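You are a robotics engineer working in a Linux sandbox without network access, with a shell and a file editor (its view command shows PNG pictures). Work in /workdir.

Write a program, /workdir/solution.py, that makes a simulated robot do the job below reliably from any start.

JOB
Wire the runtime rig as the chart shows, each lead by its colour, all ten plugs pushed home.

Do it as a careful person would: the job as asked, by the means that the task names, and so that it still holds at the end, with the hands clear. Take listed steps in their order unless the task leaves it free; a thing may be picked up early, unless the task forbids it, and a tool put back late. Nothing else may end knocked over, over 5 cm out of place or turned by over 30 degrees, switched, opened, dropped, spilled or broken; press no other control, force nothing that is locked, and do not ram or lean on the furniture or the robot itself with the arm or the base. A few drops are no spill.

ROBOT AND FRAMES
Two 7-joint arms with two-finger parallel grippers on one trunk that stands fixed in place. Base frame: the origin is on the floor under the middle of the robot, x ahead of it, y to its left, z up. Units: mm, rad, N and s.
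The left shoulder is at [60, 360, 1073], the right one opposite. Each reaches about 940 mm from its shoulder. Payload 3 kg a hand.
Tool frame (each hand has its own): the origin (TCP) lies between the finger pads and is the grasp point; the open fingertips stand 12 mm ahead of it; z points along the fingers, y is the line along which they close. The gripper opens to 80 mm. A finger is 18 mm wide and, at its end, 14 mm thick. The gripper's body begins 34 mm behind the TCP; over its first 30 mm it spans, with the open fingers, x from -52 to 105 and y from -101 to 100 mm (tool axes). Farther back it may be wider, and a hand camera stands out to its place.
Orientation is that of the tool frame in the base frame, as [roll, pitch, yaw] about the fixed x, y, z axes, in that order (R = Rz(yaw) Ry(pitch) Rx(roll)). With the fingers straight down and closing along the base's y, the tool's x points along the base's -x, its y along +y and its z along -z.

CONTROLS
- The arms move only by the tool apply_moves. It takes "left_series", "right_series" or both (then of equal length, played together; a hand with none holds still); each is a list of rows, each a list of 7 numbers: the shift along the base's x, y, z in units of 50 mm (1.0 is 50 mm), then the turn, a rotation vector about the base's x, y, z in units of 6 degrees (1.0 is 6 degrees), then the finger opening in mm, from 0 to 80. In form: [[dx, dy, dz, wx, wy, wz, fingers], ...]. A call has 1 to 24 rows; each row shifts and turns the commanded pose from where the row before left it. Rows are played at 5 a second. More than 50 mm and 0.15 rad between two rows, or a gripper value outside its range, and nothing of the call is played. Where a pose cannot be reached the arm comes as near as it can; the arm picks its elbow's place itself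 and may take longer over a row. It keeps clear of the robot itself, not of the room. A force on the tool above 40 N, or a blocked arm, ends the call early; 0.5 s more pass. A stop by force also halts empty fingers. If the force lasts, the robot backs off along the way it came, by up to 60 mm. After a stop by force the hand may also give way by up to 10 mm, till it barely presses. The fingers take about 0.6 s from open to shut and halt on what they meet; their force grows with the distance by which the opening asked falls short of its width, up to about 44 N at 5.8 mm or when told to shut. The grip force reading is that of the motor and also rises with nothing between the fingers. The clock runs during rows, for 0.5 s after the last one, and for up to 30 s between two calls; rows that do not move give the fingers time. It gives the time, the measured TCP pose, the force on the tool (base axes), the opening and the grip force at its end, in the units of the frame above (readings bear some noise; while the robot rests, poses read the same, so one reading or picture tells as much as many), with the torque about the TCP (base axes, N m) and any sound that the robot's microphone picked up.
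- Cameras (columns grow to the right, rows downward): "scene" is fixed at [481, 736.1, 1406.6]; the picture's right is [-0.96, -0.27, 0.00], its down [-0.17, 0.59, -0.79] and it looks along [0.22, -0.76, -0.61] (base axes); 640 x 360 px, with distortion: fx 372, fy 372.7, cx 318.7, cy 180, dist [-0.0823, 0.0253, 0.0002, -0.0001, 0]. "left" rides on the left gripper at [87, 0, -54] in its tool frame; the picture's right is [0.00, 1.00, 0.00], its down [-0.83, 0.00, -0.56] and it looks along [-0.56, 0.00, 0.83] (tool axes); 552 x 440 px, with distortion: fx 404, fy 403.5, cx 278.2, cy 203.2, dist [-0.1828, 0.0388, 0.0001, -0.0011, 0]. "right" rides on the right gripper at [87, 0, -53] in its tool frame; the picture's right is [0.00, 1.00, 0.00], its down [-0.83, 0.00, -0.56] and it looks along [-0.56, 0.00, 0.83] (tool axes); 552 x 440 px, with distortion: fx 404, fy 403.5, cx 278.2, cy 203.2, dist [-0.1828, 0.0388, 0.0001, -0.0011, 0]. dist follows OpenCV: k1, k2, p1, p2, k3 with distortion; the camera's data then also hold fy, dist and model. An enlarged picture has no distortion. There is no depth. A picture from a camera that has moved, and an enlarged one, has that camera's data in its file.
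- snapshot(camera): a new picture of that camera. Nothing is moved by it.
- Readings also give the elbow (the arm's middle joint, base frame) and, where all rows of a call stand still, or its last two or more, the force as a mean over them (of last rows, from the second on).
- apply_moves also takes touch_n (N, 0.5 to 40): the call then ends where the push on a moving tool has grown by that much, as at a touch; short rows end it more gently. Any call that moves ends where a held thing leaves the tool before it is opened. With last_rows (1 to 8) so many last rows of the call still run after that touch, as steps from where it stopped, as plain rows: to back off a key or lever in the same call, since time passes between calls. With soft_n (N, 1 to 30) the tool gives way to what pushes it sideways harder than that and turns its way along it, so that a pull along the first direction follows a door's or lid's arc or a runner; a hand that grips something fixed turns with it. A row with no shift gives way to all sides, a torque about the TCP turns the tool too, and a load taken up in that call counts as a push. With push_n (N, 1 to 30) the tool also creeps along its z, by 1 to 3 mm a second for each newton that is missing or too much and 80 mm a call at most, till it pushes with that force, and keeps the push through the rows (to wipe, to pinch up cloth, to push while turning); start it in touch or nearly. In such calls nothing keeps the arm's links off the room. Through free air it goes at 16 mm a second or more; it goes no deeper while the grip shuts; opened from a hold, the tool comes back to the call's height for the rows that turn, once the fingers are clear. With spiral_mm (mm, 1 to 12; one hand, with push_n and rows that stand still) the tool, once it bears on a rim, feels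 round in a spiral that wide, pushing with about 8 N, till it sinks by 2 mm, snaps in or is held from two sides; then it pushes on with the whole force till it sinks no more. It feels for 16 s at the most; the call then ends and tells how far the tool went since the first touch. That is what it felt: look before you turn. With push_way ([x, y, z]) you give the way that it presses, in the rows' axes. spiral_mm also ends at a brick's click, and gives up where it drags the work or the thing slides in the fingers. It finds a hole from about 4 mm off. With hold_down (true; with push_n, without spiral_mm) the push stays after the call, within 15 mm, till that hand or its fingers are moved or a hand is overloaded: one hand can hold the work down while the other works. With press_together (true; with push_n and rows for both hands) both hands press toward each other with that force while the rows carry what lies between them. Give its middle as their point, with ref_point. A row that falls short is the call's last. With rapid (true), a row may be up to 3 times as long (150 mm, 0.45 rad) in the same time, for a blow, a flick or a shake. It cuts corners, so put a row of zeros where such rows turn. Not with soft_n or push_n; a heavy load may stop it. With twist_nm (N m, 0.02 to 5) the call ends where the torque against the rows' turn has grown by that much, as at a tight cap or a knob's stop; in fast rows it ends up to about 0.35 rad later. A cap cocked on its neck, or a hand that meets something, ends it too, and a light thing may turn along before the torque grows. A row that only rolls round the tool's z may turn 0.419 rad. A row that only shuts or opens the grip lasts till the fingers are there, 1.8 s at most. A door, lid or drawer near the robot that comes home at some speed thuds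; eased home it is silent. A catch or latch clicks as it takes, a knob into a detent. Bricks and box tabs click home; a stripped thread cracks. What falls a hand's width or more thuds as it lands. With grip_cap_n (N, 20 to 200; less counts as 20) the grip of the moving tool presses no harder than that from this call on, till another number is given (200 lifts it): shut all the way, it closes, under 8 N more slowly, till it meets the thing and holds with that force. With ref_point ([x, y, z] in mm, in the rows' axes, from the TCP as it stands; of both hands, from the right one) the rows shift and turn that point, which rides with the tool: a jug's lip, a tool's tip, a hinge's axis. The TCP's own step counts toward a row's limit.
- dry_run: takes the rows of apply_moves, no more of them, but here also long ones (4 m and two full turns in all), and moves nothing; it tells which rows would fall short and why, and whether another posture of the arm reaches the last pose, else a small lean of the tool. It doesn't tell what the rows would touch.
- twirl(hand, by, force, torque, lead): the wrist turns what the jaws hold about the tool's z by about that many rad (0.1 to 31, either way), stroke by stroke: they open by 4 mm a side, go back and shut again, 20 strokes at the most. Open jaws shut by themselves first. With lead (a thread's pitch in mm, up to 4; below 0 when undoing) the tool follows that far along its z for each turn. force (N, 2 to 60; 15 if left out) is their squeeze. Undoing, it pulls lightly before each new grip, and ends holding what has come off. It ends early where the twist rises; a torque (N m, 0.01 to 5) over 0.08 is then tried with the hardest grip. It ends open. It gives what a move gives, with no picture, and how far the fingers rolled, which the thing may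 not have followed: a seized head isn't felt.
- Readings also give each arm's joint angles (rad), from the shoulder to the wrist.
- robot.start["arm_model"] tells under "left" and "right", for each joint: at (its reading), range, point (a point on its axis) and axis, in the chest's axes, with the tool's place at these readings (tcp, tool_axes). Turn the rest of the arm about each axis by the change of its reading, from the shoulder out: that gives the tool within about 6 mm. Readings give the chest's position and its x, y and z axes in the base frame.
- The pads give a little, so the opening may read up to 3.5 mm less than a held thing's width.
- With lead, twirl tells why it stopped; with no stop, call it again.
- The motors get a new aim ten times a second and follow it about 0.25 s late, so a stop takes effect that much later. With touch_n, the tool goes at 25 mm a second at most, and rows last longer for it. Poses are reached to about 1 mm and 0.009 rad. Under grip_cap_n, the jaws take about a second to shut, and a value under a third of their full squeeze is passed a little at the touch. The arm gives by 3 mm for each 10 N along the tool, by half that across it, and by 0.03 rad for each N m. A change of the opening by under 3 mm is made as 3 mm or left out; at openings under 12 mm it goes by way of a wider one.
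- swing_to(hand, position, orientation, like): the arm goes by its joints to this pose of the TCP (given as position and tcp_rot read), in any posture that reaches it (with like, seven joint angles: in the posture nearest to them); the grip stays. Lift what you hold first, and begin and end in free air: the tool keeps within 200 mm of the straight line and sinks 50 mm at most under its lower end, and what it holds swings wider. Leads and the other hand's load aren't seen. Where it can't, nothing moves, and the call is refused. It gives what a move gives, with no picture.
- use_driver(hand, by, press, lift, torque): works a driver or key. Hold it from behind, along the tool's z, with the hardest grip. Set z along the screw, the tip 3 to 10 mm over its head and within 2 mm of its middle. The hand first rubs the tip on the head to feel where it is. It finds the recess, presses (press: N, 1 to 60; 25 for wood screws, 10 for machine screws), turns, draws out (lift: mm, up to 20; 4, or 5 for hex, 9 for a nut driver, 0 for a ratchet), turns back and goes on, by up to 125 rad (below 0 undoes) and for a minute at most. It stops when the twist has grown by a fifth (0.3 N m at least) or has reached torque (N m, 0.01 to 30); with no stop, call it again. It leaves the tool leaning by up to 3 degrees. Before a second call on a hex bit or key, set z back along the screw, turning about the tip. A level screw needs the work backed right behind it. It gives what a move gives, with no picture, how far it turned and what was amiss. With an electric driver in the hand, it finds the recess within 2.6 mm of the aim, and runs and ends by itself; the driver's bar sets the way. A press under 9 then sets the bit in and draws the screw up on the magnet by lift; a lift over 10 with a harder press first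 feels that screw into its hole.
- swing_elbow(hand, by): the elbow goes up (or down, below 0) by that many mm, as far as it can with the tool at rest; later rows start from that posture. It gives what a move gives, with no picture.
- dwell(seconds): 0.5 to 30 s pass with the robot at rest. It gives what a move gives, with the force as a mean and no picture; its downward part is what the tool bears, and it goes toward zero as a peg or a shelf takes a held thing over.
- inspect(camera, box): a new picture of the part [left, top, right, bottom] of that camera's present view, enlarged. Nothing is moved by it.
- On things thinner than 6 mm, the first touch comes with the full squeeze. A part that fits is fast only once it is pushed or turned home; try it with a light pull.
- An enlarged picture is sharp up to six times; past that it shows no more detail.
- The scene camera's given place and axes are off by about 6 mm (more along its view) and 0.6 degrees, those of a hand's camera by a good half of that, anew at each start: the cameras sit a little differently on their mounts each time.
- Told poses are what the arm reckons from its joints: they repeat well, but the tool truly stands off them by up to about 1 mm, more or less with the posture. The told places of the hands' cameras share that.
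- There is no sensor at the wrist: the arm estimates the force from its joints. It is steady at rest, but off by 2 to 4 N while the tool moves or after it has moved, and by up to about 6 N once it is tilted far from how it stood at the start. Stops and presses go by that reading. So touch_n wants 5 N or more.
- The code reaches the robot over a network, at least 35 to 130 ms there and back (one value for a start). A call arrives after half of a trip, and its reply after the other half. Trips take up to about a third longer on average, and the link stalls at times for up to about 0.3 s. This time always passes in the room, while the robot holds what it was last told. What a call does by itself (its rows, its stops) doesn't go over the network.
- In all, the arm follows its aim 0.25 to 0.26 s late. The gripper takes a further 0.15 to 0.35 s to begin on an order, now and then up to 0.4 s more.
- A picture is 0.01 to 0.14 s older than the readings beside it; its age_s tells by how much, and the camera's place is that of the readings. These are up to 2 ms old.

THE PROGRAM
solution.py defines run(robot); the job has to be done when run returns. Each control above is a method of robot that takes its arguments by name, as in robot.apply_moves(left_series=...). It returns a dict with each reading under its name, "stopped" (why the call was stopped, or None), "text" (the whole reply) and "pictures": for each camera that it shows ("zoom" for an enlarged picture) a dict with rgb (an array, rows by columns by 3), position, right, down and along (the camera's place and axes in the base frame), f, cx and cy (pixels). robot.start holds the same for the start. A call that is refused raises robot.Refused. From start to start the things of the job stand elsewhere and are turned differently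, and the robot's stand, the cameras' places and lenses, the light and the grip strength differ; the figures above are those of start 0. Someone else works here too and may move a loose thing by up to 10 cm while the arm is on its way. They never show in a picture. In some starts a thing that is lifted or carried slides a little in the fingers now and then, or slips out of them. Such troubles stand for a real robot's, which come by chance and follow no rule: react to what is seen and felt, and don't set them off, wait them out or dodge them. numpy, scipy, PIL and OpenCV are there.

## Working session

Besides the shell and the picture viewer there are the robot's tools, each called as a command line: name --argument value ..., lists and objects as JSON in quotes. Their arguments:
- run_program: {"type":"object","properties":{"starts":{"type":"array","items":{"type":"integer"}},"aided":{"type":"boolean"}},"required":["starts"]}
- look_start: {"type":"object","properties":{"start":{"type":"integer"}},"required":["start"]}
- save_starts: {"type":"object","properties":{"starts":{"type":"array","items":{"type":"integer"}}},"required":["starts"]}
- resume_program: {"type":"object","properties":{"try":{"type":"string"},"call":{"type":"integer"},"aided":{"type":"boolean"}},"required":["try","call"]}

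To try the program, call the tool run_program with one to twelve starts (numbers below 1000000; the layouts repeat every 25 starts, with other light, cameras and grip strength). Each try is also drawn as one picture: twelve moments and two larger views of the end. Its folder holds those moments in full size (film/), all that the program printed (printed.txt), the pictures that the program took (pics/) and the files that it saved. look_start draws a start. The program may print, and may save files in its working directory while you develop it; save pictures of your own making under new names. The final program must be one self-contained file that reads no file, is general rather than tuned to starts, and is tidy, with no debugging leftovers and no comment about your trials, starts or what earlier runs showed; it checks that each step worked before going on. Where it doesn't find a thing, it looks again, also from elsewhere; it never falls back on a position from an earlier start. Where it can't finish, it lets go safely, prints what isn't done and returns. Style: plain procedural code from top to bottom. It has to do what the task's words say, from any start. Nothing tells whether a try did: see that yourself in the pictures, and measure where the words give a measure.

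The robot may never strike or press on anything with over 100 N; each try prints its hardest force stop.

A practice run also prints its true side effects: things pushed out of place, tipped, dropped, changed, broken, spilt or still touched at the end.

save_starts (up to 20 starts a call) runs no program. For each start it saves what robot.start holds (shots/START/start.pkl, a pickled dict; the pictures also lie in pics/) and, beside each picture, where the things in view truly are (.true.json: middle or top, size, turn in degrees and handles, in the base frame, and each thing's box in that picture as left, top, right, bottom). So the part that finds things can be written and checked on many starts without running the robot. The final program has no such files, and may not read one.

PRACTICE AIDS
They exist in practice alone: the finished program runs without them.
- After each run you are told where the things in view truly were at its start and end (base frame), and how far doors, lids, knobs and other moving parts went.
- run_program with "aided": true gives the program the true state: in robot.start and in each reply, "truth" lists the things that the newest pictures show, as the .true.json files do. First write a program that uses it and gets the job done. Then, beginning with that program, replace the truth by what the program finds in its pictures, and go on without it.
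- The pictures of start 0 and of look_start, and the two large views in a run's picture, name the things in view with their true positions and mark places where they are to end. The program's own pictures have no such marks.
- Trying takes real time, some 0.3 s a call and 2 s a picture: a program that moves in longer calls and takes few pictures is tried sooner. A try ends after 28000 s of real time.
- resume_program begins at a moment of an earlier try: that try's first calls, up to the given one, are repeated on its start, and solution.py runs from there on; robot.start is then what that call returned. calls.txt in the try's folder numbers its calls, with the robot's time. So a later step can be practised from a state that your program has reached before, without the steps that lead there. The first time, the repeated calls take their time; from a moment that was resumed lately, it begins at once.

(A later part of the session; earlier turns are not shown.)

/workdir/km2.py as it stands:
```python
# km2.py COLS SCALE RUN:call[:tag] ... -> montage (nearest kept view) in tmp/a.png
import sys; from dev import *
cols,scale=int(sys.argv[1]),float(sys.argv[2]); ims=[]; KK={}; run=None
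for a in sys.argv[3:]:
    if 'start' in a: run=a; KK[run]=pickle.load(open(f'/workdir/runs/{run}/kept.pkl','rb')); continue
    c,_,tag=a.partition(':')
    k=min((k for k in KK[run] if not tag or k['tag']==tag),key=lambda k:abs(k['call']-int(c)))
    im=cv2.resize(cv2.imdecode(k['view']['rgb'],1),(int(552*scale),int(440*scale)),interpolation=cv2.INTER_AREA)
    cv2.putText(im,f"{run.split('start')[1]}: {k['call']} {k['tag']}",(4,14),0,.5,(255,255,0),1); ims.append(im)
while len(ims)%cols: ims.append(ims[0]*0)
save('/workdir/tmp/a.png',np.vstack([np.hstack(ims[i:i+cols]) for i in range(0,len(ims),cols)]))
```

run_program --starts '[375,376,377,378,380,382,384,387,389,390,392,393]'

```text
start 375: the program ran to its end; ended at 645 s after 553 calls; force stops 0; side effects: none; picture: runs/041_start375/film.png
truly, at the start (base frame, mm): black lead middle [557.0, 136.0, 744.0]; black plug middle [651.0, 181.0, 746.0], turned -81.0 degrees; black plug middle [658.0, 117.0, 746.0], turned -85.0 degrees; red lead middle [594.0, 326.0, 743.0]; red plug middle [697.0, 339.0, 746.0], turned -102.0 degrees; red plug middle [684.0, 274.0, 746.0], turned -102.0 degrees; yellow lead middle [613.0, 72.0, 743.0]; yellow plug middle [711.0, 52.0, 746.0], turned -120.0 degrees; yellow plug middle [678.0, -5.0, 746.0], turned -122.0 degrees; green lead middle [512.0, -197.0, 742.0]; green plug middle [614.0, -190.0, 746.0], turned -105.0 degrees; green plug middle [597.0, -253.0, 746.0], turned -105.0 degrees; white lead middle [591.0, -142.0, 743.0]; white plug middle [672.0, -93.0, 746.0], turned -67.0 degrees; white plug middle [698.0, -154.0, 746.0], turned -67.0 degrees; runtime logger middle [825.0, -241.0, 795.0], turned -98.0 degrees
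truly, at the end (base frame, mm): black lead middle [679.0, 207.0, 766.0]; black plug middle [749.0, 312.0, 782.0], turned -79.0 degrees; black plug middle [779.0, 121.0, 782.0], turned -90.0 degrees; red lead middle [674.0, 203.0, 766.0]; red plug middle [760.0, 258.0, 782.0], turned -79.0 degrees; red plug middle [779.0, 175.0, 782.0], turned -90.0 degrees; yellow lead middle [682.0, 30.0, 765.0]; yellow plug middle [775.0, 67.0, 782.0], turned -90.0 degrees; yellow plug middle [774.0, -9.0, 782.0], turned -90.0 degrees; green lead middle [687.0, -137.0, 767.0]; green plug middle [778.0, -63.0, 782.0], turned -90.0 degrees; green plug middle [778.0, -212.0, 782.0], turned -90.0 degrees; white lead middle [689.0, -184.0, 766.0]; white plug middle [778.0, -118.0, 782.0], turned -90.0 degrees; white plug middle [778.0, -268.0, 782.0], turned -90.0 degrees; bench supply middle [850.0, 304.0, 795.0], turned -79.0 degrees

start 376: the program ran to its end; ended at 693 s after 528 calls; force stops 0; side effects: none; picture: runs/041_start376/film.png
truly, at the start (base frame, mm): black lead middle [526.0, -21.0, 745.0]; black plug middle [616.0, 37.0, 746.0], turned -76.0 degrees; black plug middle [627.0, -30.0, 746.0], turned -74.0 degrees; red lead middle [526.0, 179.0, 743.0]; red plug middle [628.0, 197.0, 746.0], turned -98.0 degrees; red plug middle [619.0, 132.0, 746.0], turned -98.0 degrees; yellow lead middle [540.0, -101.0, 744.0]; yellow plug middle [638.0, -107.0, 746.0], turned -112.0 degrees; yellow plug middle [619.0, -168.0, 746.0], turned -113.0 degrees; green lead middle [527.0, -385.0, 743.0]; green plug middle [630.0, -386.0, 746.0], turned -110.0 degrees; green plug middle [608.0, -448.0, 746.0], turned -110.0 degrees; white lead middle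 [563.0, -214.0, 743.0]; white plug middle [665.0, -224.0, 746.0], turned -114.0 degrees; white plug middle [638.0, -284.0, 746.0], turned -114.0 degrees; runtime logger middle [774.0, -385.0, 795.0], turned -88.0 degrees
truly, at the end (base frame, mm): black lead middle [637.0, 54.0, 767.0]; black plug middle [714.0, 160.0, 782.0], turned -85.0 degrees; black plug middle [728.0, -33.0, 782.0], turned -90.0 degrees; red lead middle [628.0, 56.0, 763.0]; red plug middle [719.0, 104.0, 782.0], turned -86.0 degrees; red plug middle [728.0, 20.0, 782.0], turned -90.0 degrees; yellow lead middle [656.0, -82.0, 766.0]; yellow plug middle [725.0, -87.0, 783.0], turned -92.0 degrees; yellow plug middle [724.0, -162.0, 782.0], turned -92.0 degrees; green lead middle [638.0, -296.0, 764.0]; green plug middle [726.0, -217.0, 782.0], turned -90.0 degrees; green plug middle [727.0, -355.0, 782.0], turned -90.0 degrees; white lead middle [639.0, -330.0, 762.0]; white plug middle [726.0, -271.0, 782.0], turned -90.0 degrees; white plug middle [728.0, -411.0, 782.0], turned -90.0 degrees; alcohol bottle cap middle [775.0, 515.0, 894.0], turned -80.0 degrees

start 377: the program ran to its end; ended at 622 s after 544 calls; force stops 0; side effects: none; picture: runs/041_start377/film.png
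truly, at the start (base frame, mm): black lead middle [634.0, 113.0, 745.0]; black plug middle [732.0, 156.0, 746.0], turned -86.0 degrees; black plug middle [731.0, 90.0, 746.0], turned -83.0 degrees; red lead middle [526.0, 191.0, 742.0]; red plug middle [618.0, 240.0, 746.0], turned -81.0 degrees; red plug middle [628.0, 175.0, 746.0], turned -81.0 degrees; yellow lead middle [573.0, 54.0, 744.0]; yellow plug middle [670.0, 32.0, 747.0], turned -124.0 degrees; yellow plug middle [644.0, -16.0, 746.0], turned -115.0 degrees; green lead middle [600.0, -235.0, 743.0]; green plug middle [699.0, -207.0, 746.0], turned -93.0 degrees; green plug middle [695.0, -273.0, 746.0], turned -93.0 degrees; white lead middle [585.0, -119.0, 743.0]; white plug middle [686.0, -103.0, 746.0], turned -100.0 degrees; white plug middle [675.0, -168.0, 746.0], turned -100.0 degrees; runtime logger middle [850.0, -232.0, 795.0], turned -90.0 degrees
truly, at the end (base frame, mm): black lead middle [683.0, 194.0, 768.0]; black plug middle [756.0, 303.0, 782.0], turned -81.0 degrees; black plug middle [779.0, 117.0, 782.0], turned -90.0 degrees; red lead middle [677.0, 199.0, 762.0]; red plug middle [765.0, 248.0, 782.0], turned -81.0 degrees; red plug middle [779.0, 171.0, 782.0], turned -90.0 degrees; yellow lead middle [702.0, 67.0, 766.0]; yellow plug middle [775.0, 64.0, 782.0], turned -91.0 degrees; yellow plug middle [775.0, -11.0, 781.0], turned -92.0 degrees; green lead middle [687.0, -137.0, 763.0]; green plug middle [777.0, -66.0, 782.0], turned -90.0 degrees; green plug middle [777.0, -203.0, 781.0], turned -90.0 degrees; white lead middle [696.0, -173.0, 764.0]; white plug middle [777.0, -120.0, 782.0], turned -90.0 degrees; white plug middle [776.0, -259.0, 782.0], turned -91.0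 degrees; bench supply middle [857.0, 290.0, 795.0], turned -81.0 degrees

start 378: the program ran to its end; ended at 654 s after 528 calls; force stops 0; side effects: none; picture: runs/041_start378/film.png
truly, at the start (base frame, mm): black lead middle [475.0, 88.0, 743.0]; black plug middle [578.0, 105.0, 746.0], turned -99.0 degrees; black plug middle [567.0, 40.0, 746.0], turned -99.0 degrees; red lead middle [484.0, 208.0, 743.0]; red plug middle [588.0, 210.0, 746.0], turned -107.0 degrees; red plug middle [568.0, 147.0, 746.0], turned -107.0 degrees; yellow lead middle [456.0, -81.0, 744.0]; yellow plug middle [538.0, -23.0, 746.0], turned -71.0 degrees; yellow plug middle [555.0, -78.0, 747.0], turned -72.0 degrees; green lead middle [456.0, -277.0, 743.0]; green plug middle [558.0, -286.0, 746.0], turned -114.0 degrees; green plug middle [532.0, -346.0, 746.0], turned -113.0 degrees; white lead middle [474.0, -138.0, 744.0]; white plug middle [573.0, -159.0, 746.0], turned -120.0 degrees; white plug middle [545.0, -211.0, 746.0], turned -119.0 degrees; runtime logger middle [713.0, -333.0, 795.0], turned -90.0 degrees
truly, at the end (base frame, mm): black lead middle [593.0, 115.0, 767.0]; black plug middle [678.0, 211.0, 782.0], turned -90.0 degrees; black plug middle [678.0, 18.0, 782.0], turned -91.0 degrees; red lead middle [582.0, 116.0, 763.0]; red plug middle [677.0, 155.0, 782.0], turned -90.0 degrees; red plug middle [678.0, 72.0, 782.0], turned -90.0 degrees; yellow lead middle [581.0, -75.0, 766.0]; yellow plug middle [675.0, -37.0, 782.0], turned -90.0 degrees; yellow plug middle [675.0, -112.0, 782.0], turned -90.0 degrees; green lead middle [589.0, -249.0, 767.0]; green plug middle [678.0, -167.0, 782.0], turned -89.0 degrees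; green plug middle [677.0, -306.0, 782.0], turned -89.0 degrees; white lead middle [590.0, -274.0, 766.0]; white plug middle [677.0, -220.0, 782.0], turned -91.0 degrees; white plug middle [677.0, -361.0, 782.0], turned -91.0 degrees; fume fan middle [800.0, 480.0, 845.0], turned 180.0 degrees

start 380: the program ran to its end; ended at 671 s after 524 calls; force stops 0; side effects: none; picture: runs/041_start380/film.png
truly, at the start (base frame, mm): black lead middle [546.0, 151.0, 743.0]; black plug middle [649.0, 163.0, 746.0], turned -102.0 degrees; black plug middle [636.0, 99.0, 746.0], turned -102.0 degrees; red lead middle [540.0, 340.0, 743.0]; red plug middle [644.0, 333.0, 746.0], turned -113.0 degrees; red plug middle [619.0, 272.0, 746.0], turned -113.0 degrees; yellow lead middle [522.0, 0.0, 743.0]; yellow plug middle [606.0, 56.0, 746.0], turned -75.0 degrees; yellow plug middle [622.0, -8.0, 746.0], turned -75.0 degrees; green lead middle [577.0, -222.0, 743.0]; green plug middle [678.0, -240.0, 746.0], turned -119.0 degrees; green plug middle [645.0, -298.0, 746.0], turned -119.0 degrees; white lead middle [546.0, -131.0, 743.0]; white plug middle [632.0, -76.0, 746.0], turned -76.0 degrees; white plug middle [648.0, -140.0, 746.0], turned -76.0 degrees; runtime logger middle [800.0, -232.0, 795.0], turned -90.0 degrees
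truly, at the end (base frame, mm): black lead middle [637.0, 208.0, 767.0]; black plug middle [715.0, 310.0, 782.0], turned -84.0 degrees; black plug middle [729.0, 115.0, 782.0], turned -90.0 degrees; red lead middle [630.0, 206.0, 763.0]; red plug middle [721.0, 255.0, 782.0], turned -84.0 degrees; red plug middle [729.0, 169.0, 782.0], turned -90.0 degrees; yellow lead middle [632.0, 24.0, 763.0]; yellow plug middle [725.0, 60.0, 782.0], turned -89.0 degrees; yellow plug middle [724.0, -12.0, 782.0], turned -90.0 degrees; green lead middle [637.0, -136.0, 762.0]; green plug middle [727.0, -66.0, 782.0], turned -90.0 degrees; green plug middle [726.0, -203.0, 782.0], turned -91.0 degrees; white lead middle [648.0, -173.0, 764.0]; white plug middle [726.0, -120.0, 782.0], turned -90.0 degrees; white plug middle [727.0, -259.0, 782.0], turned -91.0 degrees; bench supply middle [815.0, 293.0, 795.0], turned -84.0 degrees

start 382: the program ran to its end; ended at 748 s after 572 calls; force stops 1, the hardest at 40 N; side effects: none; picture: runs/041_start382/film.png
truly, at the start (base frame, mm): black lead middle [581.0, 145.0, 744.0]; black plug middle [669.0, 200.0, 746.0], turned -77.0 degrees; black plug middle [684.0, 135.0, 746.0], turned -76.0 degrees; red lead middle [593.0, 332.0, 743.0]; red plug middle [697.0, 341.0, 746.0], turned -103.0 degrees; red plug middle [681.0, 277.0, 746.0], turned -103.0 degrees; yellow lead middle [570.0, 80.0, 744.0]; yellow plug middle [669.0, 60.0, 746.0], turned -120.0 degrees; yellow plug middle [635.0, 3.0, 746.0], turned -121.0 degrees; green lead middle [524.0, -246.0, 742.0]; green plug middle [602.0, -178.0, 746.0], turned -68.0 degrees; green plug middle [627.0, -240.0, 746.0], turned -68.0 degrees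; white lead middle [607.0, -89.0, 743.0]; white plug middle [707.0, -66.0, 746.0], turned -96.0 degrees; white plug middle [700.0, -132.0, 746.0], turned -96.0 degrees; bench supply middle [875.0, 283.0, 795.0], turned -90.0 degrees
truly, at the end (base frame, mm): black lead middle [694.0, 211.0, 767.0]; black plug middle [777.0, 311.0, 782.0], turned -89.0 degrees; black plug middle [779.0, 117.0, 782.0], turned -90.0 degrees; red lead middle [682.0, 212.0, 762.0]; red plug middle [777.0, 255.0, 782.0], turned -90.0 degrees; red plug middle [778.0, 171.0, 782.0], turned -90.0 degrees; yellow lead middle [711.0, 70.0, 766.0]; yellow plug middle [775.0, 64.0, 782.0], turned -89.0 degrees; yellow plug middle [775.0, -13.0, 782.0], turned -92.0 degrees; green lead middle [684.0, -136.0, 766.0]; green plug middle [776.0, -68.0, 782.0], turned -90.0 degrees; green plug middle [776.0, -204.0, 782.0], turned -90.0 degrees; white lead middle [686.0, -191.0, 765.0]; white plug middle [778.0, -122.0, 782.0], turned -90.0 degrees; white plug middle [777.0, -259.0, 782.0], turned -91.0 degrees; bench supply middle [875.0, 283.0, 795.0], turned -90.0 degrees

start 384: the program ran to its end; ended at 555 s after 461 calls; force stops 0; side effects: none; picture: runs/041_start384/film.png
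truly, at the start (base frame, mm): black lead middle [586.0, 114.0, 743.0]; black plug middle [658.0, 188.0, 746.0], turned -63.0 degrees; black plug middle [688.0, 130.0, 746.0], turned -63.0 degrees; red lead middle [609.0, 317.0, 743.0]; red plug middle [713.0, 312.0, 746.0], turned -111.0 degrees; red plug middle [689.0, 251.0, 746.0], turned -111.0 degrees; yellow lead middle [609.0, 1.0, 743.0]; yellow plug middle [698.0, 48.0, 746.0], turned -82.0 degrees; yellow plug middle [708.0, -17.0, 746.0], turned -82.0 degrees; green lead middle [515.0, -190.0, 742.0]; green plug middle [614.0, -164.0, 746.0], turned -94.0 degrees; green plug middle [610.0, -229.0, 746.0], turned -94.0 degrees; white lead middle [623.0, -123.0, 743.0]; white plug middle [724.0, -109.0, 746.0], turned -100.0 degrees; white plug middle [713.0, -174.0, 746.0], turned -100.0 degrees; runtime logger middle [850.0, -232.0, 795.0], turned -90.0 degrees
truly, at the end (base frame, mm): black lead middle [681.0, 200.0, 766.0]; black plug middle [759.0, 302.0, 782.0], turned -73.0 degrees; black plug middle [778.0, 120.0, 782.0], turned -90.0 degrees; red lead middle [681.0, 201.0, 765.0]; red plug middle [774.0, 248.0, 782.0], turned -74.0 degrees; red plug middle [779.0, 174.0, 782.0], turned -90.0 degrees; yellow lead middle [682.0, 28.0, 764.0]; yellow plug middle [776.0, 66.0, 782.0], turned -90.0 degrees; yellow plug middle [775.0, -12.0, 782.0], turned -91.0 degrees; green lead middle [685.0, -134.0, 766.0]; green plug middle [776.0, -66.0, 782.0], turned -90.0 degrees; green plug middle [777.0, -203.0, 782.0], turned -90.0 degrees; white lead middle [685.0, -188.0, 765.0]; white plug middle [776.0, -120.0, 782.0], turned -90.0 degrees; white plug middle [777.0, -259.0, 782.0], turned -91.0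 degrees; bench supply middle [860.0, 302.0, 795.0], turned -74.0 degrees

start 387: the program ran to its end; ended at 502 s after 397 calls; force stops 0; side effects: none; picture: runs/041_start387/film.png
truly, at the start (base frame, mm): black lead middle [557.0, -5.0, 746.0]; black plug middle [618.0, 73.0, 746.0], turned -54.0 degrees; black plug middle [654.0, 35.0, 747.0], turned -56.0 degrees; red lead middle [562.0, 182.0, 743.0]; red plug middle [635.0, 256.0, 746.0], turned -63.0 degrees; red plug middle [665.0, 197.0, 746.0], turned -63.0 degrees; yellow lead middle [555.0, -26.0, 743.0]; yellow plug middle [658.0, -32.0, 746.0], turned -109.0 degrees; yellow plug middle [629.0, -91.0, 746.0], turned -112.0 degrees; green lead middle [524.0, -274.0, 743.0]; green plug middle [624.0, -298.0, 746.0], turned -122.0 degrees; green plug middle [588.0, -354.0, 746.0], turned -122.0 degrees; white lead middle [521.0, -165.0, 743.0]; white plug middle [621.0, -141.0, 746.0], turned -95.0 degrees; white plug middle [615.0, -206.0, 746.0], turned -95.0 degrees; bench supply middle [818.0, 190.0, 795.0], turned -91.0 degrees
truly, at the end (base frame, mm): black lead middle [641.0, 117.0, 768.0]; black plug middle [720.0, 219.0, 782.0], turned -90.0 degrees; black plug middle [727.0, 18.0, 782.0], turned -91.0 degrees; red lead middle [628.0, 116.0, 764.0]; red plug middle [720.0, 163.0, 782.0], turned -91.0 degrees; red plug middle [727.0, 72.0, 782.0], turned -90.0 degrees; yellow lead middle [631.0, -73.0, 764.0]; yellow plug middle [724.0, -36.0, 782.0], turned -90.0 degrees; yellow plug middle [723.0, -113.0, 782.0], turned -90.0 degrees; green lead middle [635.0, -238.0, 768.0]; green plug middle [727.0, -167.0, 782.0], turned -90.0 degrees; green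 plug middle [728.0, -303.0, 782.0], turned -90.0 degrees; white lead middle [649.0, -257.0, 772.0]; white plug middle [727.0, -221.0, 782.0], turned -90.0 degrees; white plug middle [727.0, -359.0, 782.0], turned -91.0 degrees; fume fan middle [850.0, 480.0, 845.0], turned 180.0 degrees

start 389: the program ran to its end; ended at 652 s after 555 calls; force stops 0; side effects: none; picture: runs/041_start389/film.png
truly, at the start (base frame, mm): black lead middle [615.0, 163.0, 743.0]; black plug middle [707.0, 211.0, 746.0], turned -81.0 degrees; black plug middle [717.0, 146.0, 746.0], turned -81.0 degrees; red lead middle [604.0, 280.0, 743.0]; red plug middle [681.0, 351.0, 746.0], turned -65.0 degrees; red plug middle [708.0, 291.0, 746.0], turned -65.0 degrees; yellow lead middle [580.0, -23.0, 743.0]; yellow plug middle [646.0, 53.0, 746.0], turned -60.0 degrees; yellow plug middle [679.0, -4.0, 746.0], turned -60.0 degrees; green lead middle [608.0, -225.0, 743.0]; green plug middle [709.0, -236.0, 746.0], turned -115.0 degrees; green plug middle [683.0, -298.0, 746.0], turned -116.0 degrees; white lead middle [641.0, -193.0, 744.0]; white plug middle [696.0, -106.0, 746.0], turned -51.0 degrees; white plug middle [736.0, -157.0, 746.0], turned -51.0 degrees; runtime logger middle [850.0, -232.0, 795.0], turned -90.0 degrees
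truly, at the end (base frame, mm): black lead middle [680.0, 207.0, 769.0]; black plug middle [748.0, 314.0, 782.0], turned -87.0 degrees; black plug middle [778.0, 117.0, 782.0], turned -90.0 degrees; red lead middle [670.0, 204.0, 762.0]; red plug middle [750.0, 258.0, 782.0], turned -87.0 degrees; red plug middle [778.0, 171.0, 782.0], turned -90.0 degrees; yellow lead middle [682.0, 25.0, 764.0]; yellow plug middle [775.0, 63.0, 782.0], turned -89.0 degrees; yellow plug middle [775.0, -12.0, 781.0], turned -91.0 degrees; green lead middle [687.0, -143.0, 765.0]; green plug middle [777.0, -66.0, 782.0], turned -90.0 degrees; green plug middle [776.0, -204.0, 782.0], turned -90.0 degrees; white lead middle [688.0, -180.0, 762.0]; white plug middle [776.0, -120.0, 782.0], turned -90.0 degrees; white plug middle [775.0, -260.0, 782.0], turned -90.0 degrees; bench supply middle [846.0, 292.0, 795.0], turned -87.0 degrees

start 390: the program ran to its end; ended at 639 s after 498 calls; force stops 0; side effects: none; picture: runs/041_start390/film.png
truly, at the start (base frame, mm): black lead middle [605.0, 44.0, 743.0]; black plug middle [707.0, 65.0, 746.0], turned -97.0 degrees; black plug middle [698.0, 0.0, 746.0], turned -97.0 degrees; red lead middle [612.0, 139.0, 743.0]; red plug middle [698.0, 197.0, 746.0], turned -75.0 degrees; red plug middle [716.0, 133.0, 746.0], turned -75.0 degrees; yellow lead middle [609.0, -145.0, 743.0]; yellow plug middle [696.0, -95.0, 746.0], turned -79.0 degrees; yellow plug middle [708.0, -159.0, 746.0], turned -79.0 degrees; green lead middle [570.0, -345.0, 743.0]; green plug middle [671.0, -327.0, 746.0], turned -99.0 degrees; green plug middle [661.0, -392.0, 746.0], turned -99.0 degrees; white lead middle [522.0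, -137.0, 743.0]; white plug middle [625.0, -132.0, 746.0], turned -106.0 degrees; white plug middle [607.0, -195.0, 746.0], turned -106.0 degrees; runtime logger middle [850.0, -382.0, 795.0], turned -90.0 degrees
truly, at the end (base frame, mm): black lead middle [693.0, 65.0, 767.0]; black plug middle [778.0, 161.0, 782.0], turned -89.0 degrees; black plug middle [779.0, -32.0, 782.0], turned -91.0 degrees; red lead middle [682.0, 64.0, 763.0]; red plug middle [778.0, 105.0, 782.0], turned -90.0 degrees; red plug middle [778.0, 22.0, 782.0], turned -90.0 degrees; yellow lead middle [681.0, -124.0, 764.0]; yellow plug middle [775.0, -86.0, 782.0], turned -91.0 degrees; yellow plug middle [774.0, -163.0, 782.0], turned -90.0 degrees; green lead middle [688.0, -293.0, 763.0]; green plug middle [777.0, -217.0, 782.0], turned -90.0 degrees; green plug middle [777.0, -354.0, 782.0], turned -91.0 degrees; white lead middle [692.0, -324.0, 763.0]; white plug middle [776.0, -271.0, 782.0], turned -90.0 degrees; white plug middle [776.0, -410.0, 782.0], turned -91.0 degrees; alcohol bottle cap middle [825.0, 515.0, 894.0], turned -80.0 degrees

start 392: the program ran to its end; ended at 586 s after 456 calls; force stops 0; side effects: none; picture: runs/041_start392/film.png
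truly, at the start (base frame, mm): black lead middle [556.0, 45.0, 743.0]; black plug middle [657.0, 69.0, 746.0], turned -95.0 degrees; black plug middle [651.0, 3.0, 746.0], turned -95.0 degrees; red lead middle [571.0, 195.0, 743.0]; red plug middle [670.0, 225.0, 746.0], turned -92.0 degrees; red plug middle [668.0, 159.0, 746.0], turned -92.0 degrees; yellow lead middle [564.0, -95.0, 744.0]; yellow plug middle [657.0, -55.0, 746.0], turned -84.0 degrees; yellow plug middle [662.0, -119.0, 747.0], turned -89.0 degrees; green lead middle [503.0, -447.0, 743.0]; green plug middle [572.0, -371.0, 746.0], turned -61.0 degrees; green plug middle [604.0, -429.0, 746.0], turned -61.0 degrees; white lead middle [584.0, -145.0, 743.0]; white plug middle [682.0, -177.0, 746.0], turned -126.0 degrees; white plug middle [642.0, -229.0, 746.0], turned -126.0 degrees; bench supply middle [812.0, 136.0, 795.0], turned -89.0 degrees
truly, at the end (base frame, mm): black lead middle [637.0, 62.0, 767.0]; black plug middle [714.0, 162.0, 782.0], turned -88.0 degrees; black plug middle [729.0, -33.0, 782.0], turned -91.0 degrees; red lead middle [626.0, 60.0, 763.0]; red plug middle [714.0, 106.0, 782.0], turned -89.0 degrees; red plug middle [729.0, 21.0, 782.0], turned -90.0 degrees; yellow lead middle [631.0, -125.0, 766.0]; yellow plug middle [724.0, -87.0, 782.0], turned -90.0 degrees; yellow plug middle [724.0, -163.0, 782.0], turned -90.0 degrees; green lead middle [635.0, -286.0, 767.0]; green plug middle [726.0, -217.0, 782.0], turned -90.0 degrees; green plug middle [728.0, -354.0, 782.0], turned -90.0 degrees; white lead middle [635.0, -339.0, 767.0]; white plug middle [726.0, -271.0, 782.0], turned -90.0 degrees; white plug middle [728.0, -410.0, 782.0], turned -90.0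 degrees; fume fan rotor middle [850.0, 434.0, 862.0], turned to 0.0 degrees (shut 0.0, open 360.0)
truly, parts that move: fume fan rotor turns from 0 (shut) to 360 (open) degrees: 0 at the start, 0 to 0 on the way, 0 at the end

start 393: the program ran to its end; ended at 821 s after 630 calls; force stops 0; side effects: none; picture: runs/041_start393/film.png
truly, at the start (base frame, mm): black lead middle [579.0, 7.0, 743.0]; black plug middle [666.0, 63.0, 746.0], turned -76.0 degrees; black plug middle [682.0, -1.0, 746.0], turned -76.0 degrees; red lead middle [559.0, 126.0, 743.0]; red plug middle [645.0, 185.0, 746.0], turned -74.0 degrees; red plug middle [663.0, 121.0, 746.0], turned -74.0 degrees; yellow lead middle [576.0, -140.0, 743.0]; yellow plug middle [651.0, -71.0, 746.0], turned -66.0 degrees; yellow plug middle [677.0, -132.0, 746.0], turned -66.0 degrees; green lead middle [612.0, -398.0, 743.0]; green plug middle [710.0, -365.0, 746.0], turned -90.0 degrees; green plug middle [709.0, -431.0, 746.0], turned -90.0 degrees; white lead middle [588.0, -298.0, 743.0]; white plug middle [670.0, -237.0, 746.0], turned -72.0 degrees; white plug middle [691.0, -300.0, 746.0], turned -72.0 degrees; runtime logger middle [850.0, -382.0, 795.0], turned -90.0 degrees
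truly, at the end (base frame, mm): black lead middle [690.0, 61.0, 762.0]; black plug middle [770.0, 155.0, 782.0], turned -86.0 degrees; black plug middle [778.0, -33.0, 782.0], turned -91.0 degrees; red lead middle [681.0, 55.0, 761.0]; red plug middle [773.0, 99.0, 782.0], turned -86.0 degrees; red plug middle [779.0, 21.0, 782.0], turned -90.0 degrees; yellow lead middle [681.0, -124.0, 766.0]; yellow plug middle [775.0, -87.0, 783.0], turned -90.0 degrees; yellow plug middle [774.0, -162.0, 782.0], turned -91.0 degrees; green lead middle [692.0, -298.0, 763.0]; green plug middle [777.0, -216.0, 782.0], turned -90.0 degrees; green plug middle [778.0, -353.0, 782.0], turned -91.0 degrees; white lead middle [690.0, -325.0, 761.0]; white plug middle [777.0, -270.0, 782.0], turned -90.0 degrees; white plug middle [778.0, -409.0, 782.0], turned -91.0 degrees; fume fan rotor middle [900.0, 434.0, 862.0], turned to 0.0 degrees (shut 0.0, open 360.0)
truly, parts that move: fume fan rotor turns from 0 (shut) to 360 (open) degrees: 0 at the start, 0 to 0 on the way, 0 at the end
```

```bash
cd /workdir && python3 ev.py '041*' && grep -h "Not done\|Not sure" runs/041*/printed.txt; cat ev.py | head -40
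```

```text
041:375 Sb r r Tb(224) <b b y y w w <g g 
041:376 Sb r r b b Ry(251) X(263) Sy y y Sg w w g g 
041:377 Sb r r b <b Ry(211) y y w w g Rg~(460) Rg~(494) g 
041:378 Sb r r b b y y Sg w Tw(405) w g g 
041:380 Sb r r b b y y Sg w w g Rg~(469) g 
041:382 * Sb r r b Tb(208) Sb b Ry(285) Sy y y w w g Tg(524) g 
041:384 Sb r r b b y y w w <g g 
041:387 Sb r r b b y y w w g g 
041:389 r r b Tb(182) Tb(203) Tb(224) <b y y Sg w w <g g 
041:390 r r b Rb(149) b Sw y y Sg Sg w w g Rg~(453) g 
041:392 r r b Rb(175) b Fw w w y y #X(379) <g g 
041:393 Sb <r r b Rb(176) Sb b y y w w g Rg~(440) Rg~(465) Rg~(489) Rg(500) Sg~ @@pg 
# ev.py GLOB...: one line of events per run
import glob,re,sys
for pat in sys.argv[1:]:
  for f in sorted(glob.glob(f'/workdir/runs/{pat}/log.txt'),key=lambda f:int(f.split('start')[1].split('/')[0])):
    out=[];cur='';skip=False
    for l in open(f):
        n=l[1:l.index(']')] if l.startswith('[') else ''
        m=re.search(r'\] (SHIFT|DRAG|PULL) (\w+)',l)
        if m:
            if cur: out.append(cur)
            cur=('S' if m[1]=='SHIFT' else 'P' if m[1]=='PULL' else 'R' if "'rise'" in l else 'T')+m[2][0]; skip=m[1]!='SHIFT'
        elif re.search(r'\] (seek|lanes)',l) and cur: out.append(cur); cur=''
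        elif 'FIRST' in l: out.append('F'+l.split()[-1][0])
        elif 'SWEEP' in l: cur+='~'
        elif 'DRAW' in l: cur+='<'
        elif 'close []' in l or 'replan None' in l: cur+='?'*('?' not in cur)
        elif 'SNAGGED' in l or re.search(r'foreign ([1-9]\d\.|\d+\.\d+ .*\(19\))',l): cur+='#'*('#' not in cur)
        elif 'spiral' in l or 'RIM' in l: cur+='@'
        elif 'PRESS' in l: cur+='p'
        elif 'NO ENTRY' in l or 'LOST' in l: cur+='!'
        elif '!!' in l or 'travel' in l or 'BOX S' in l: cur+='*'*('*' not in cur)
        elif 'MISS' in l and 'MISSING' not in l:
            out.append(cur+('' if skip else 'X')+f'({n})'); cur=''; skip=False
        elif 'PLUGGED' in l: out.append(cur+l.split('PLUGGED ')[1][0]); cur=''
    print(f.split('/')[-2].replace('_start',':'),' '.join(out),cur)
```

```bash
cd /workdir && cat rg.sh; grep -n '!!\|travel\|BOX' runs/041_start382/log.txt | cut -c1-220 | head; ./rg.sh 041_start393 420 630 170 | grep -v "push " | head -90
```

```text
#!/bin/bash
# rg.sh RUN FROM TO [width]: log lines of these calls
awk -v a=$2 -v b=$3 '{n=substr($1,2)+0} n>=a && n<=b' runs/$1/log.txt | grep -v checkpoint | sed -E "s/'thickness': \([^)]*\), //; s/'//g; s/False//g" | cut -c1-${4:-150}
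28:[30] !! STOP apply_moves stopped in row 1 (right hand): the force on the tool passed its limit at 40 N (the readings are from after the stop); th
[421] SWEEP [((13.975695315163295), -44), ((17.7435834242325), -40), ((24.605295038201145), -36)]
[428] down [0.6 0.5 1. ] [-1.7, -0.2, 3.3] 
[430] shut 0.0 [-1.2, -0.3, 3.8] 1.0
[431] dragged [-61.6 -19.1  0.7] 
[436] left drag [-3.0, -2.5, 1.5]
[440] lettering logger [ 791.7 -379.6  0.3] 0.84 []
[440] AFTER DRAG logger [0.9 0.8 0.3]
[440] MISS
[444] seek green -440 [[738.5, -440.5, -59.2, 83.8]] true []
[444] plan green (logger, CH 1) 0.0 [[738.5, -440.5, -59.2, 83.8]] None
[444] DRAG green [[738.5, -440.5, -59.2, 83.8]] {tilt: 0.58, back: 15.0, skew: 0.0, rise: 8.0, opening: 0.0, pull: [-62.0, -19.0], cost: 21.07, hand: right}
[446] SWEEP [((14.398688585585095), -44), ((19.998747286684893), -40), ((28.163089609106287), -36)]
[453] down [0.5 0.5 0.7] [-1.7, 2.0, 1.2] 
[455] shut 0.0 [-1.8, 1.9, 1.5] 0.7
[456] dragged [-60.7 -19.3  0.9] 
[461] left drag [-0.9, -0.5, 0.3]
[465] lettering logger [ 791.7 -379.5  0.2] 0.84 []
[465] AFTER DRAG logger [-0.1 0.3 0.2]
[465] MISS
[469] seek green -440 [[732.9, -439.7, -61.1, 79.9]] true []
[469] plan green (logger, CH 1) 0.0 [[732.9, -439.7, -61.1, 79.9]] None
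[469] DRAG green [[732.9, -439.7, -61.1, 79.9]] {tilt: 0.77, back: 15.0, skew: 0.0, rise: 8.0, opening: 0.0, pull: [-65.0, 0.0], cost: 19.5, hand: right}
[472] SWEEP [((13.544460223742174), -44), ((16.60979015792624), -40), ((26.1712177394517), -36)]
[479] down [0.1 0. 0.5] [-1.0, -0.3, 1.3] 
[481] shut 0.0 [-1.1, -0.1, 1.3] 0.4
[482] dragged [-64.2  0.6  0.6] 
[487] left drag [-3.5, -0.5, 0.9]
[489] lettering logger [ 791.6 -379.9  0.2] 0.85 []
[489] AFTER DRAG logger [-0.1 -0.  0.2]
[489] MISS
[493] seek green -440 [[720.8, -435.1, -64.5, 88.9]] true []
[493] plan green (logger, CH 1) 0.0 [[720.8, -435.1, -64.5, 88.9]] None
[493] DRAG green [[720.8, -435.1, -64.5, 88.9]] {tilt: 0.38, back: 15.0, skew: 0.0, rise: 8.0, opening: 0.0, pull: [-62.0, -19.0], cost: 12.35, hand: right}
[498] down [ 1. -0.4 3.7] [-2.8, 0.9, 7.2] 
[500] MISS
[507] seek green -435 [[720.4, -433.4, -62.6, 84.6]] true []
[507] plan green (logger, CH 1) 0.0 [[720.4, -433.4, -62.6, 84.6]] None
[507] SHIFT green [[720.4, -433.4, -62.6, 84.6]] {tilt: 0.77, back: 26.0, skew: 0.7, opening: 35.96, cost: 19.36, hand: right, aim: [711.0, -352.0, 756.0]}
[510] close [[719.5, -433.3, -63.3, 92.6], [719.5, -433.2, -63.2, 92.5]] true []
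[510] replan {tilt: 0.38, back: 36.0, skew: 0.35, opening: 24.76, cost: 58.58, hand: right, aim: [701.0, -352.0, 756.0]}
[512] SWEEP [((8.133518284131963), -8), ((8.183522192734834), -24), ((8.92993408535317), -28)]
[519] down [ 0.3 -0.4 0.7] [-4.0, -1.3, 1.8] 
[521] shut 9.6 [-3.1, -0.5, 1.6] 0.5
[524] foreign 0.0 [np.int32(5), np.int32(4), np.int32(7)]
[536] seek green -433 [[740.4, -345.6, 6.4, 88.1]] true []
[536] plan green (logger, CH 1) 0.0 [[740.4, -345.6, 6.4, 88.1]] {tilt: 0.77, back: 23.0, skew: 0.0, opening: 23.5, cost: 0.06, roll: 0.0, hand: right}
[540] close [[737.3, -346.8, 9.3, 87.9], [737.4, -346.8, 9.3, 87.9]] true []
[540] replan {tilt: 0.77, back: 23.0, skew: 0.0, opening: 23.5, cost: 0.06, roll: 0.0, hand: right}
[543] down [-0. -0.  0.2] [-2.1, -1.1, 2.2] 
[545] shut 9.9 [-2.1, -1.3, 2.1] 0.3
[548] foreign 0.0 [np.int32(3)]
[551] foreign 0.0 [np.int32(6)]
[552] shoulder [ 24.  0.3 -10.7] true []
[552] socket (logger, CH 1) [ 790.3 -352.5 782. ] [ 790.3 -380.5  -0.1] [] force [-2.2, -0.1, -0.2]
[558] RIM 0 0
[565] RIM 0 -3
[603] left [-3.0, 0.0, 1.2]
[605] lettering logger [ 790.7 -379.9  -0. ] 0.76 []
[605] seated (logger, CH 2) 0.92 -0.9 0.4
[605] seated (logger, CH 1) 0.82 9.0 -2.0
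[605] PRESS (logger, CH 1)
[608] seated (logger, CH 1) 0.91 8.9 -1.9
[611] boot 4.3 [-2.6, -1.1, 1.2]
[620] PLUGGED green (logger, CH 1) 804.0
[622] lettering logger [ 791.3 -379.8  -0.1] 0.76 []
[622] seated (logger, CH 2) 0.92 -0.6 0.4
[622] seated (logger, CH 1) 0.8 0.4 -0.5
[624] lettering sphere [ 791.2 -213.8  -0.3] 0.85 []
[624] seated (sphere, LED) 0.76 0.7 -0.4
[624] seated (sphere, TEMP) 0.9 0.2 -0.6
[624] seated (sphere, LUX) 0.85 0.9 -0.8
[626] lettering driver [791.9 -30.8 -0. ] 0.78 []
[626] seated (driver, IN +) 0.83 0.8 -0.7
[626] seated (driver, IN -) 0.91 1.5 -0.0
[626] seated (driver, LED OUT) 0.76 -0.9 -0.9
[629] lettering supply [784.2 129.4  4.2] 0.82 []
[629] seated (supply, OUT +) 0.83 1.8 0.0
[629] seated (supply, OUT -) 0.92 0.6 -0.2
```

```bash
cd /workdir && python3 km2.py 4 0.8 041_start393 425:seek 445:seek 470:seek 492:seek 503:seek 530:seek 545:socket 575:final
```

```text
(no output)
```

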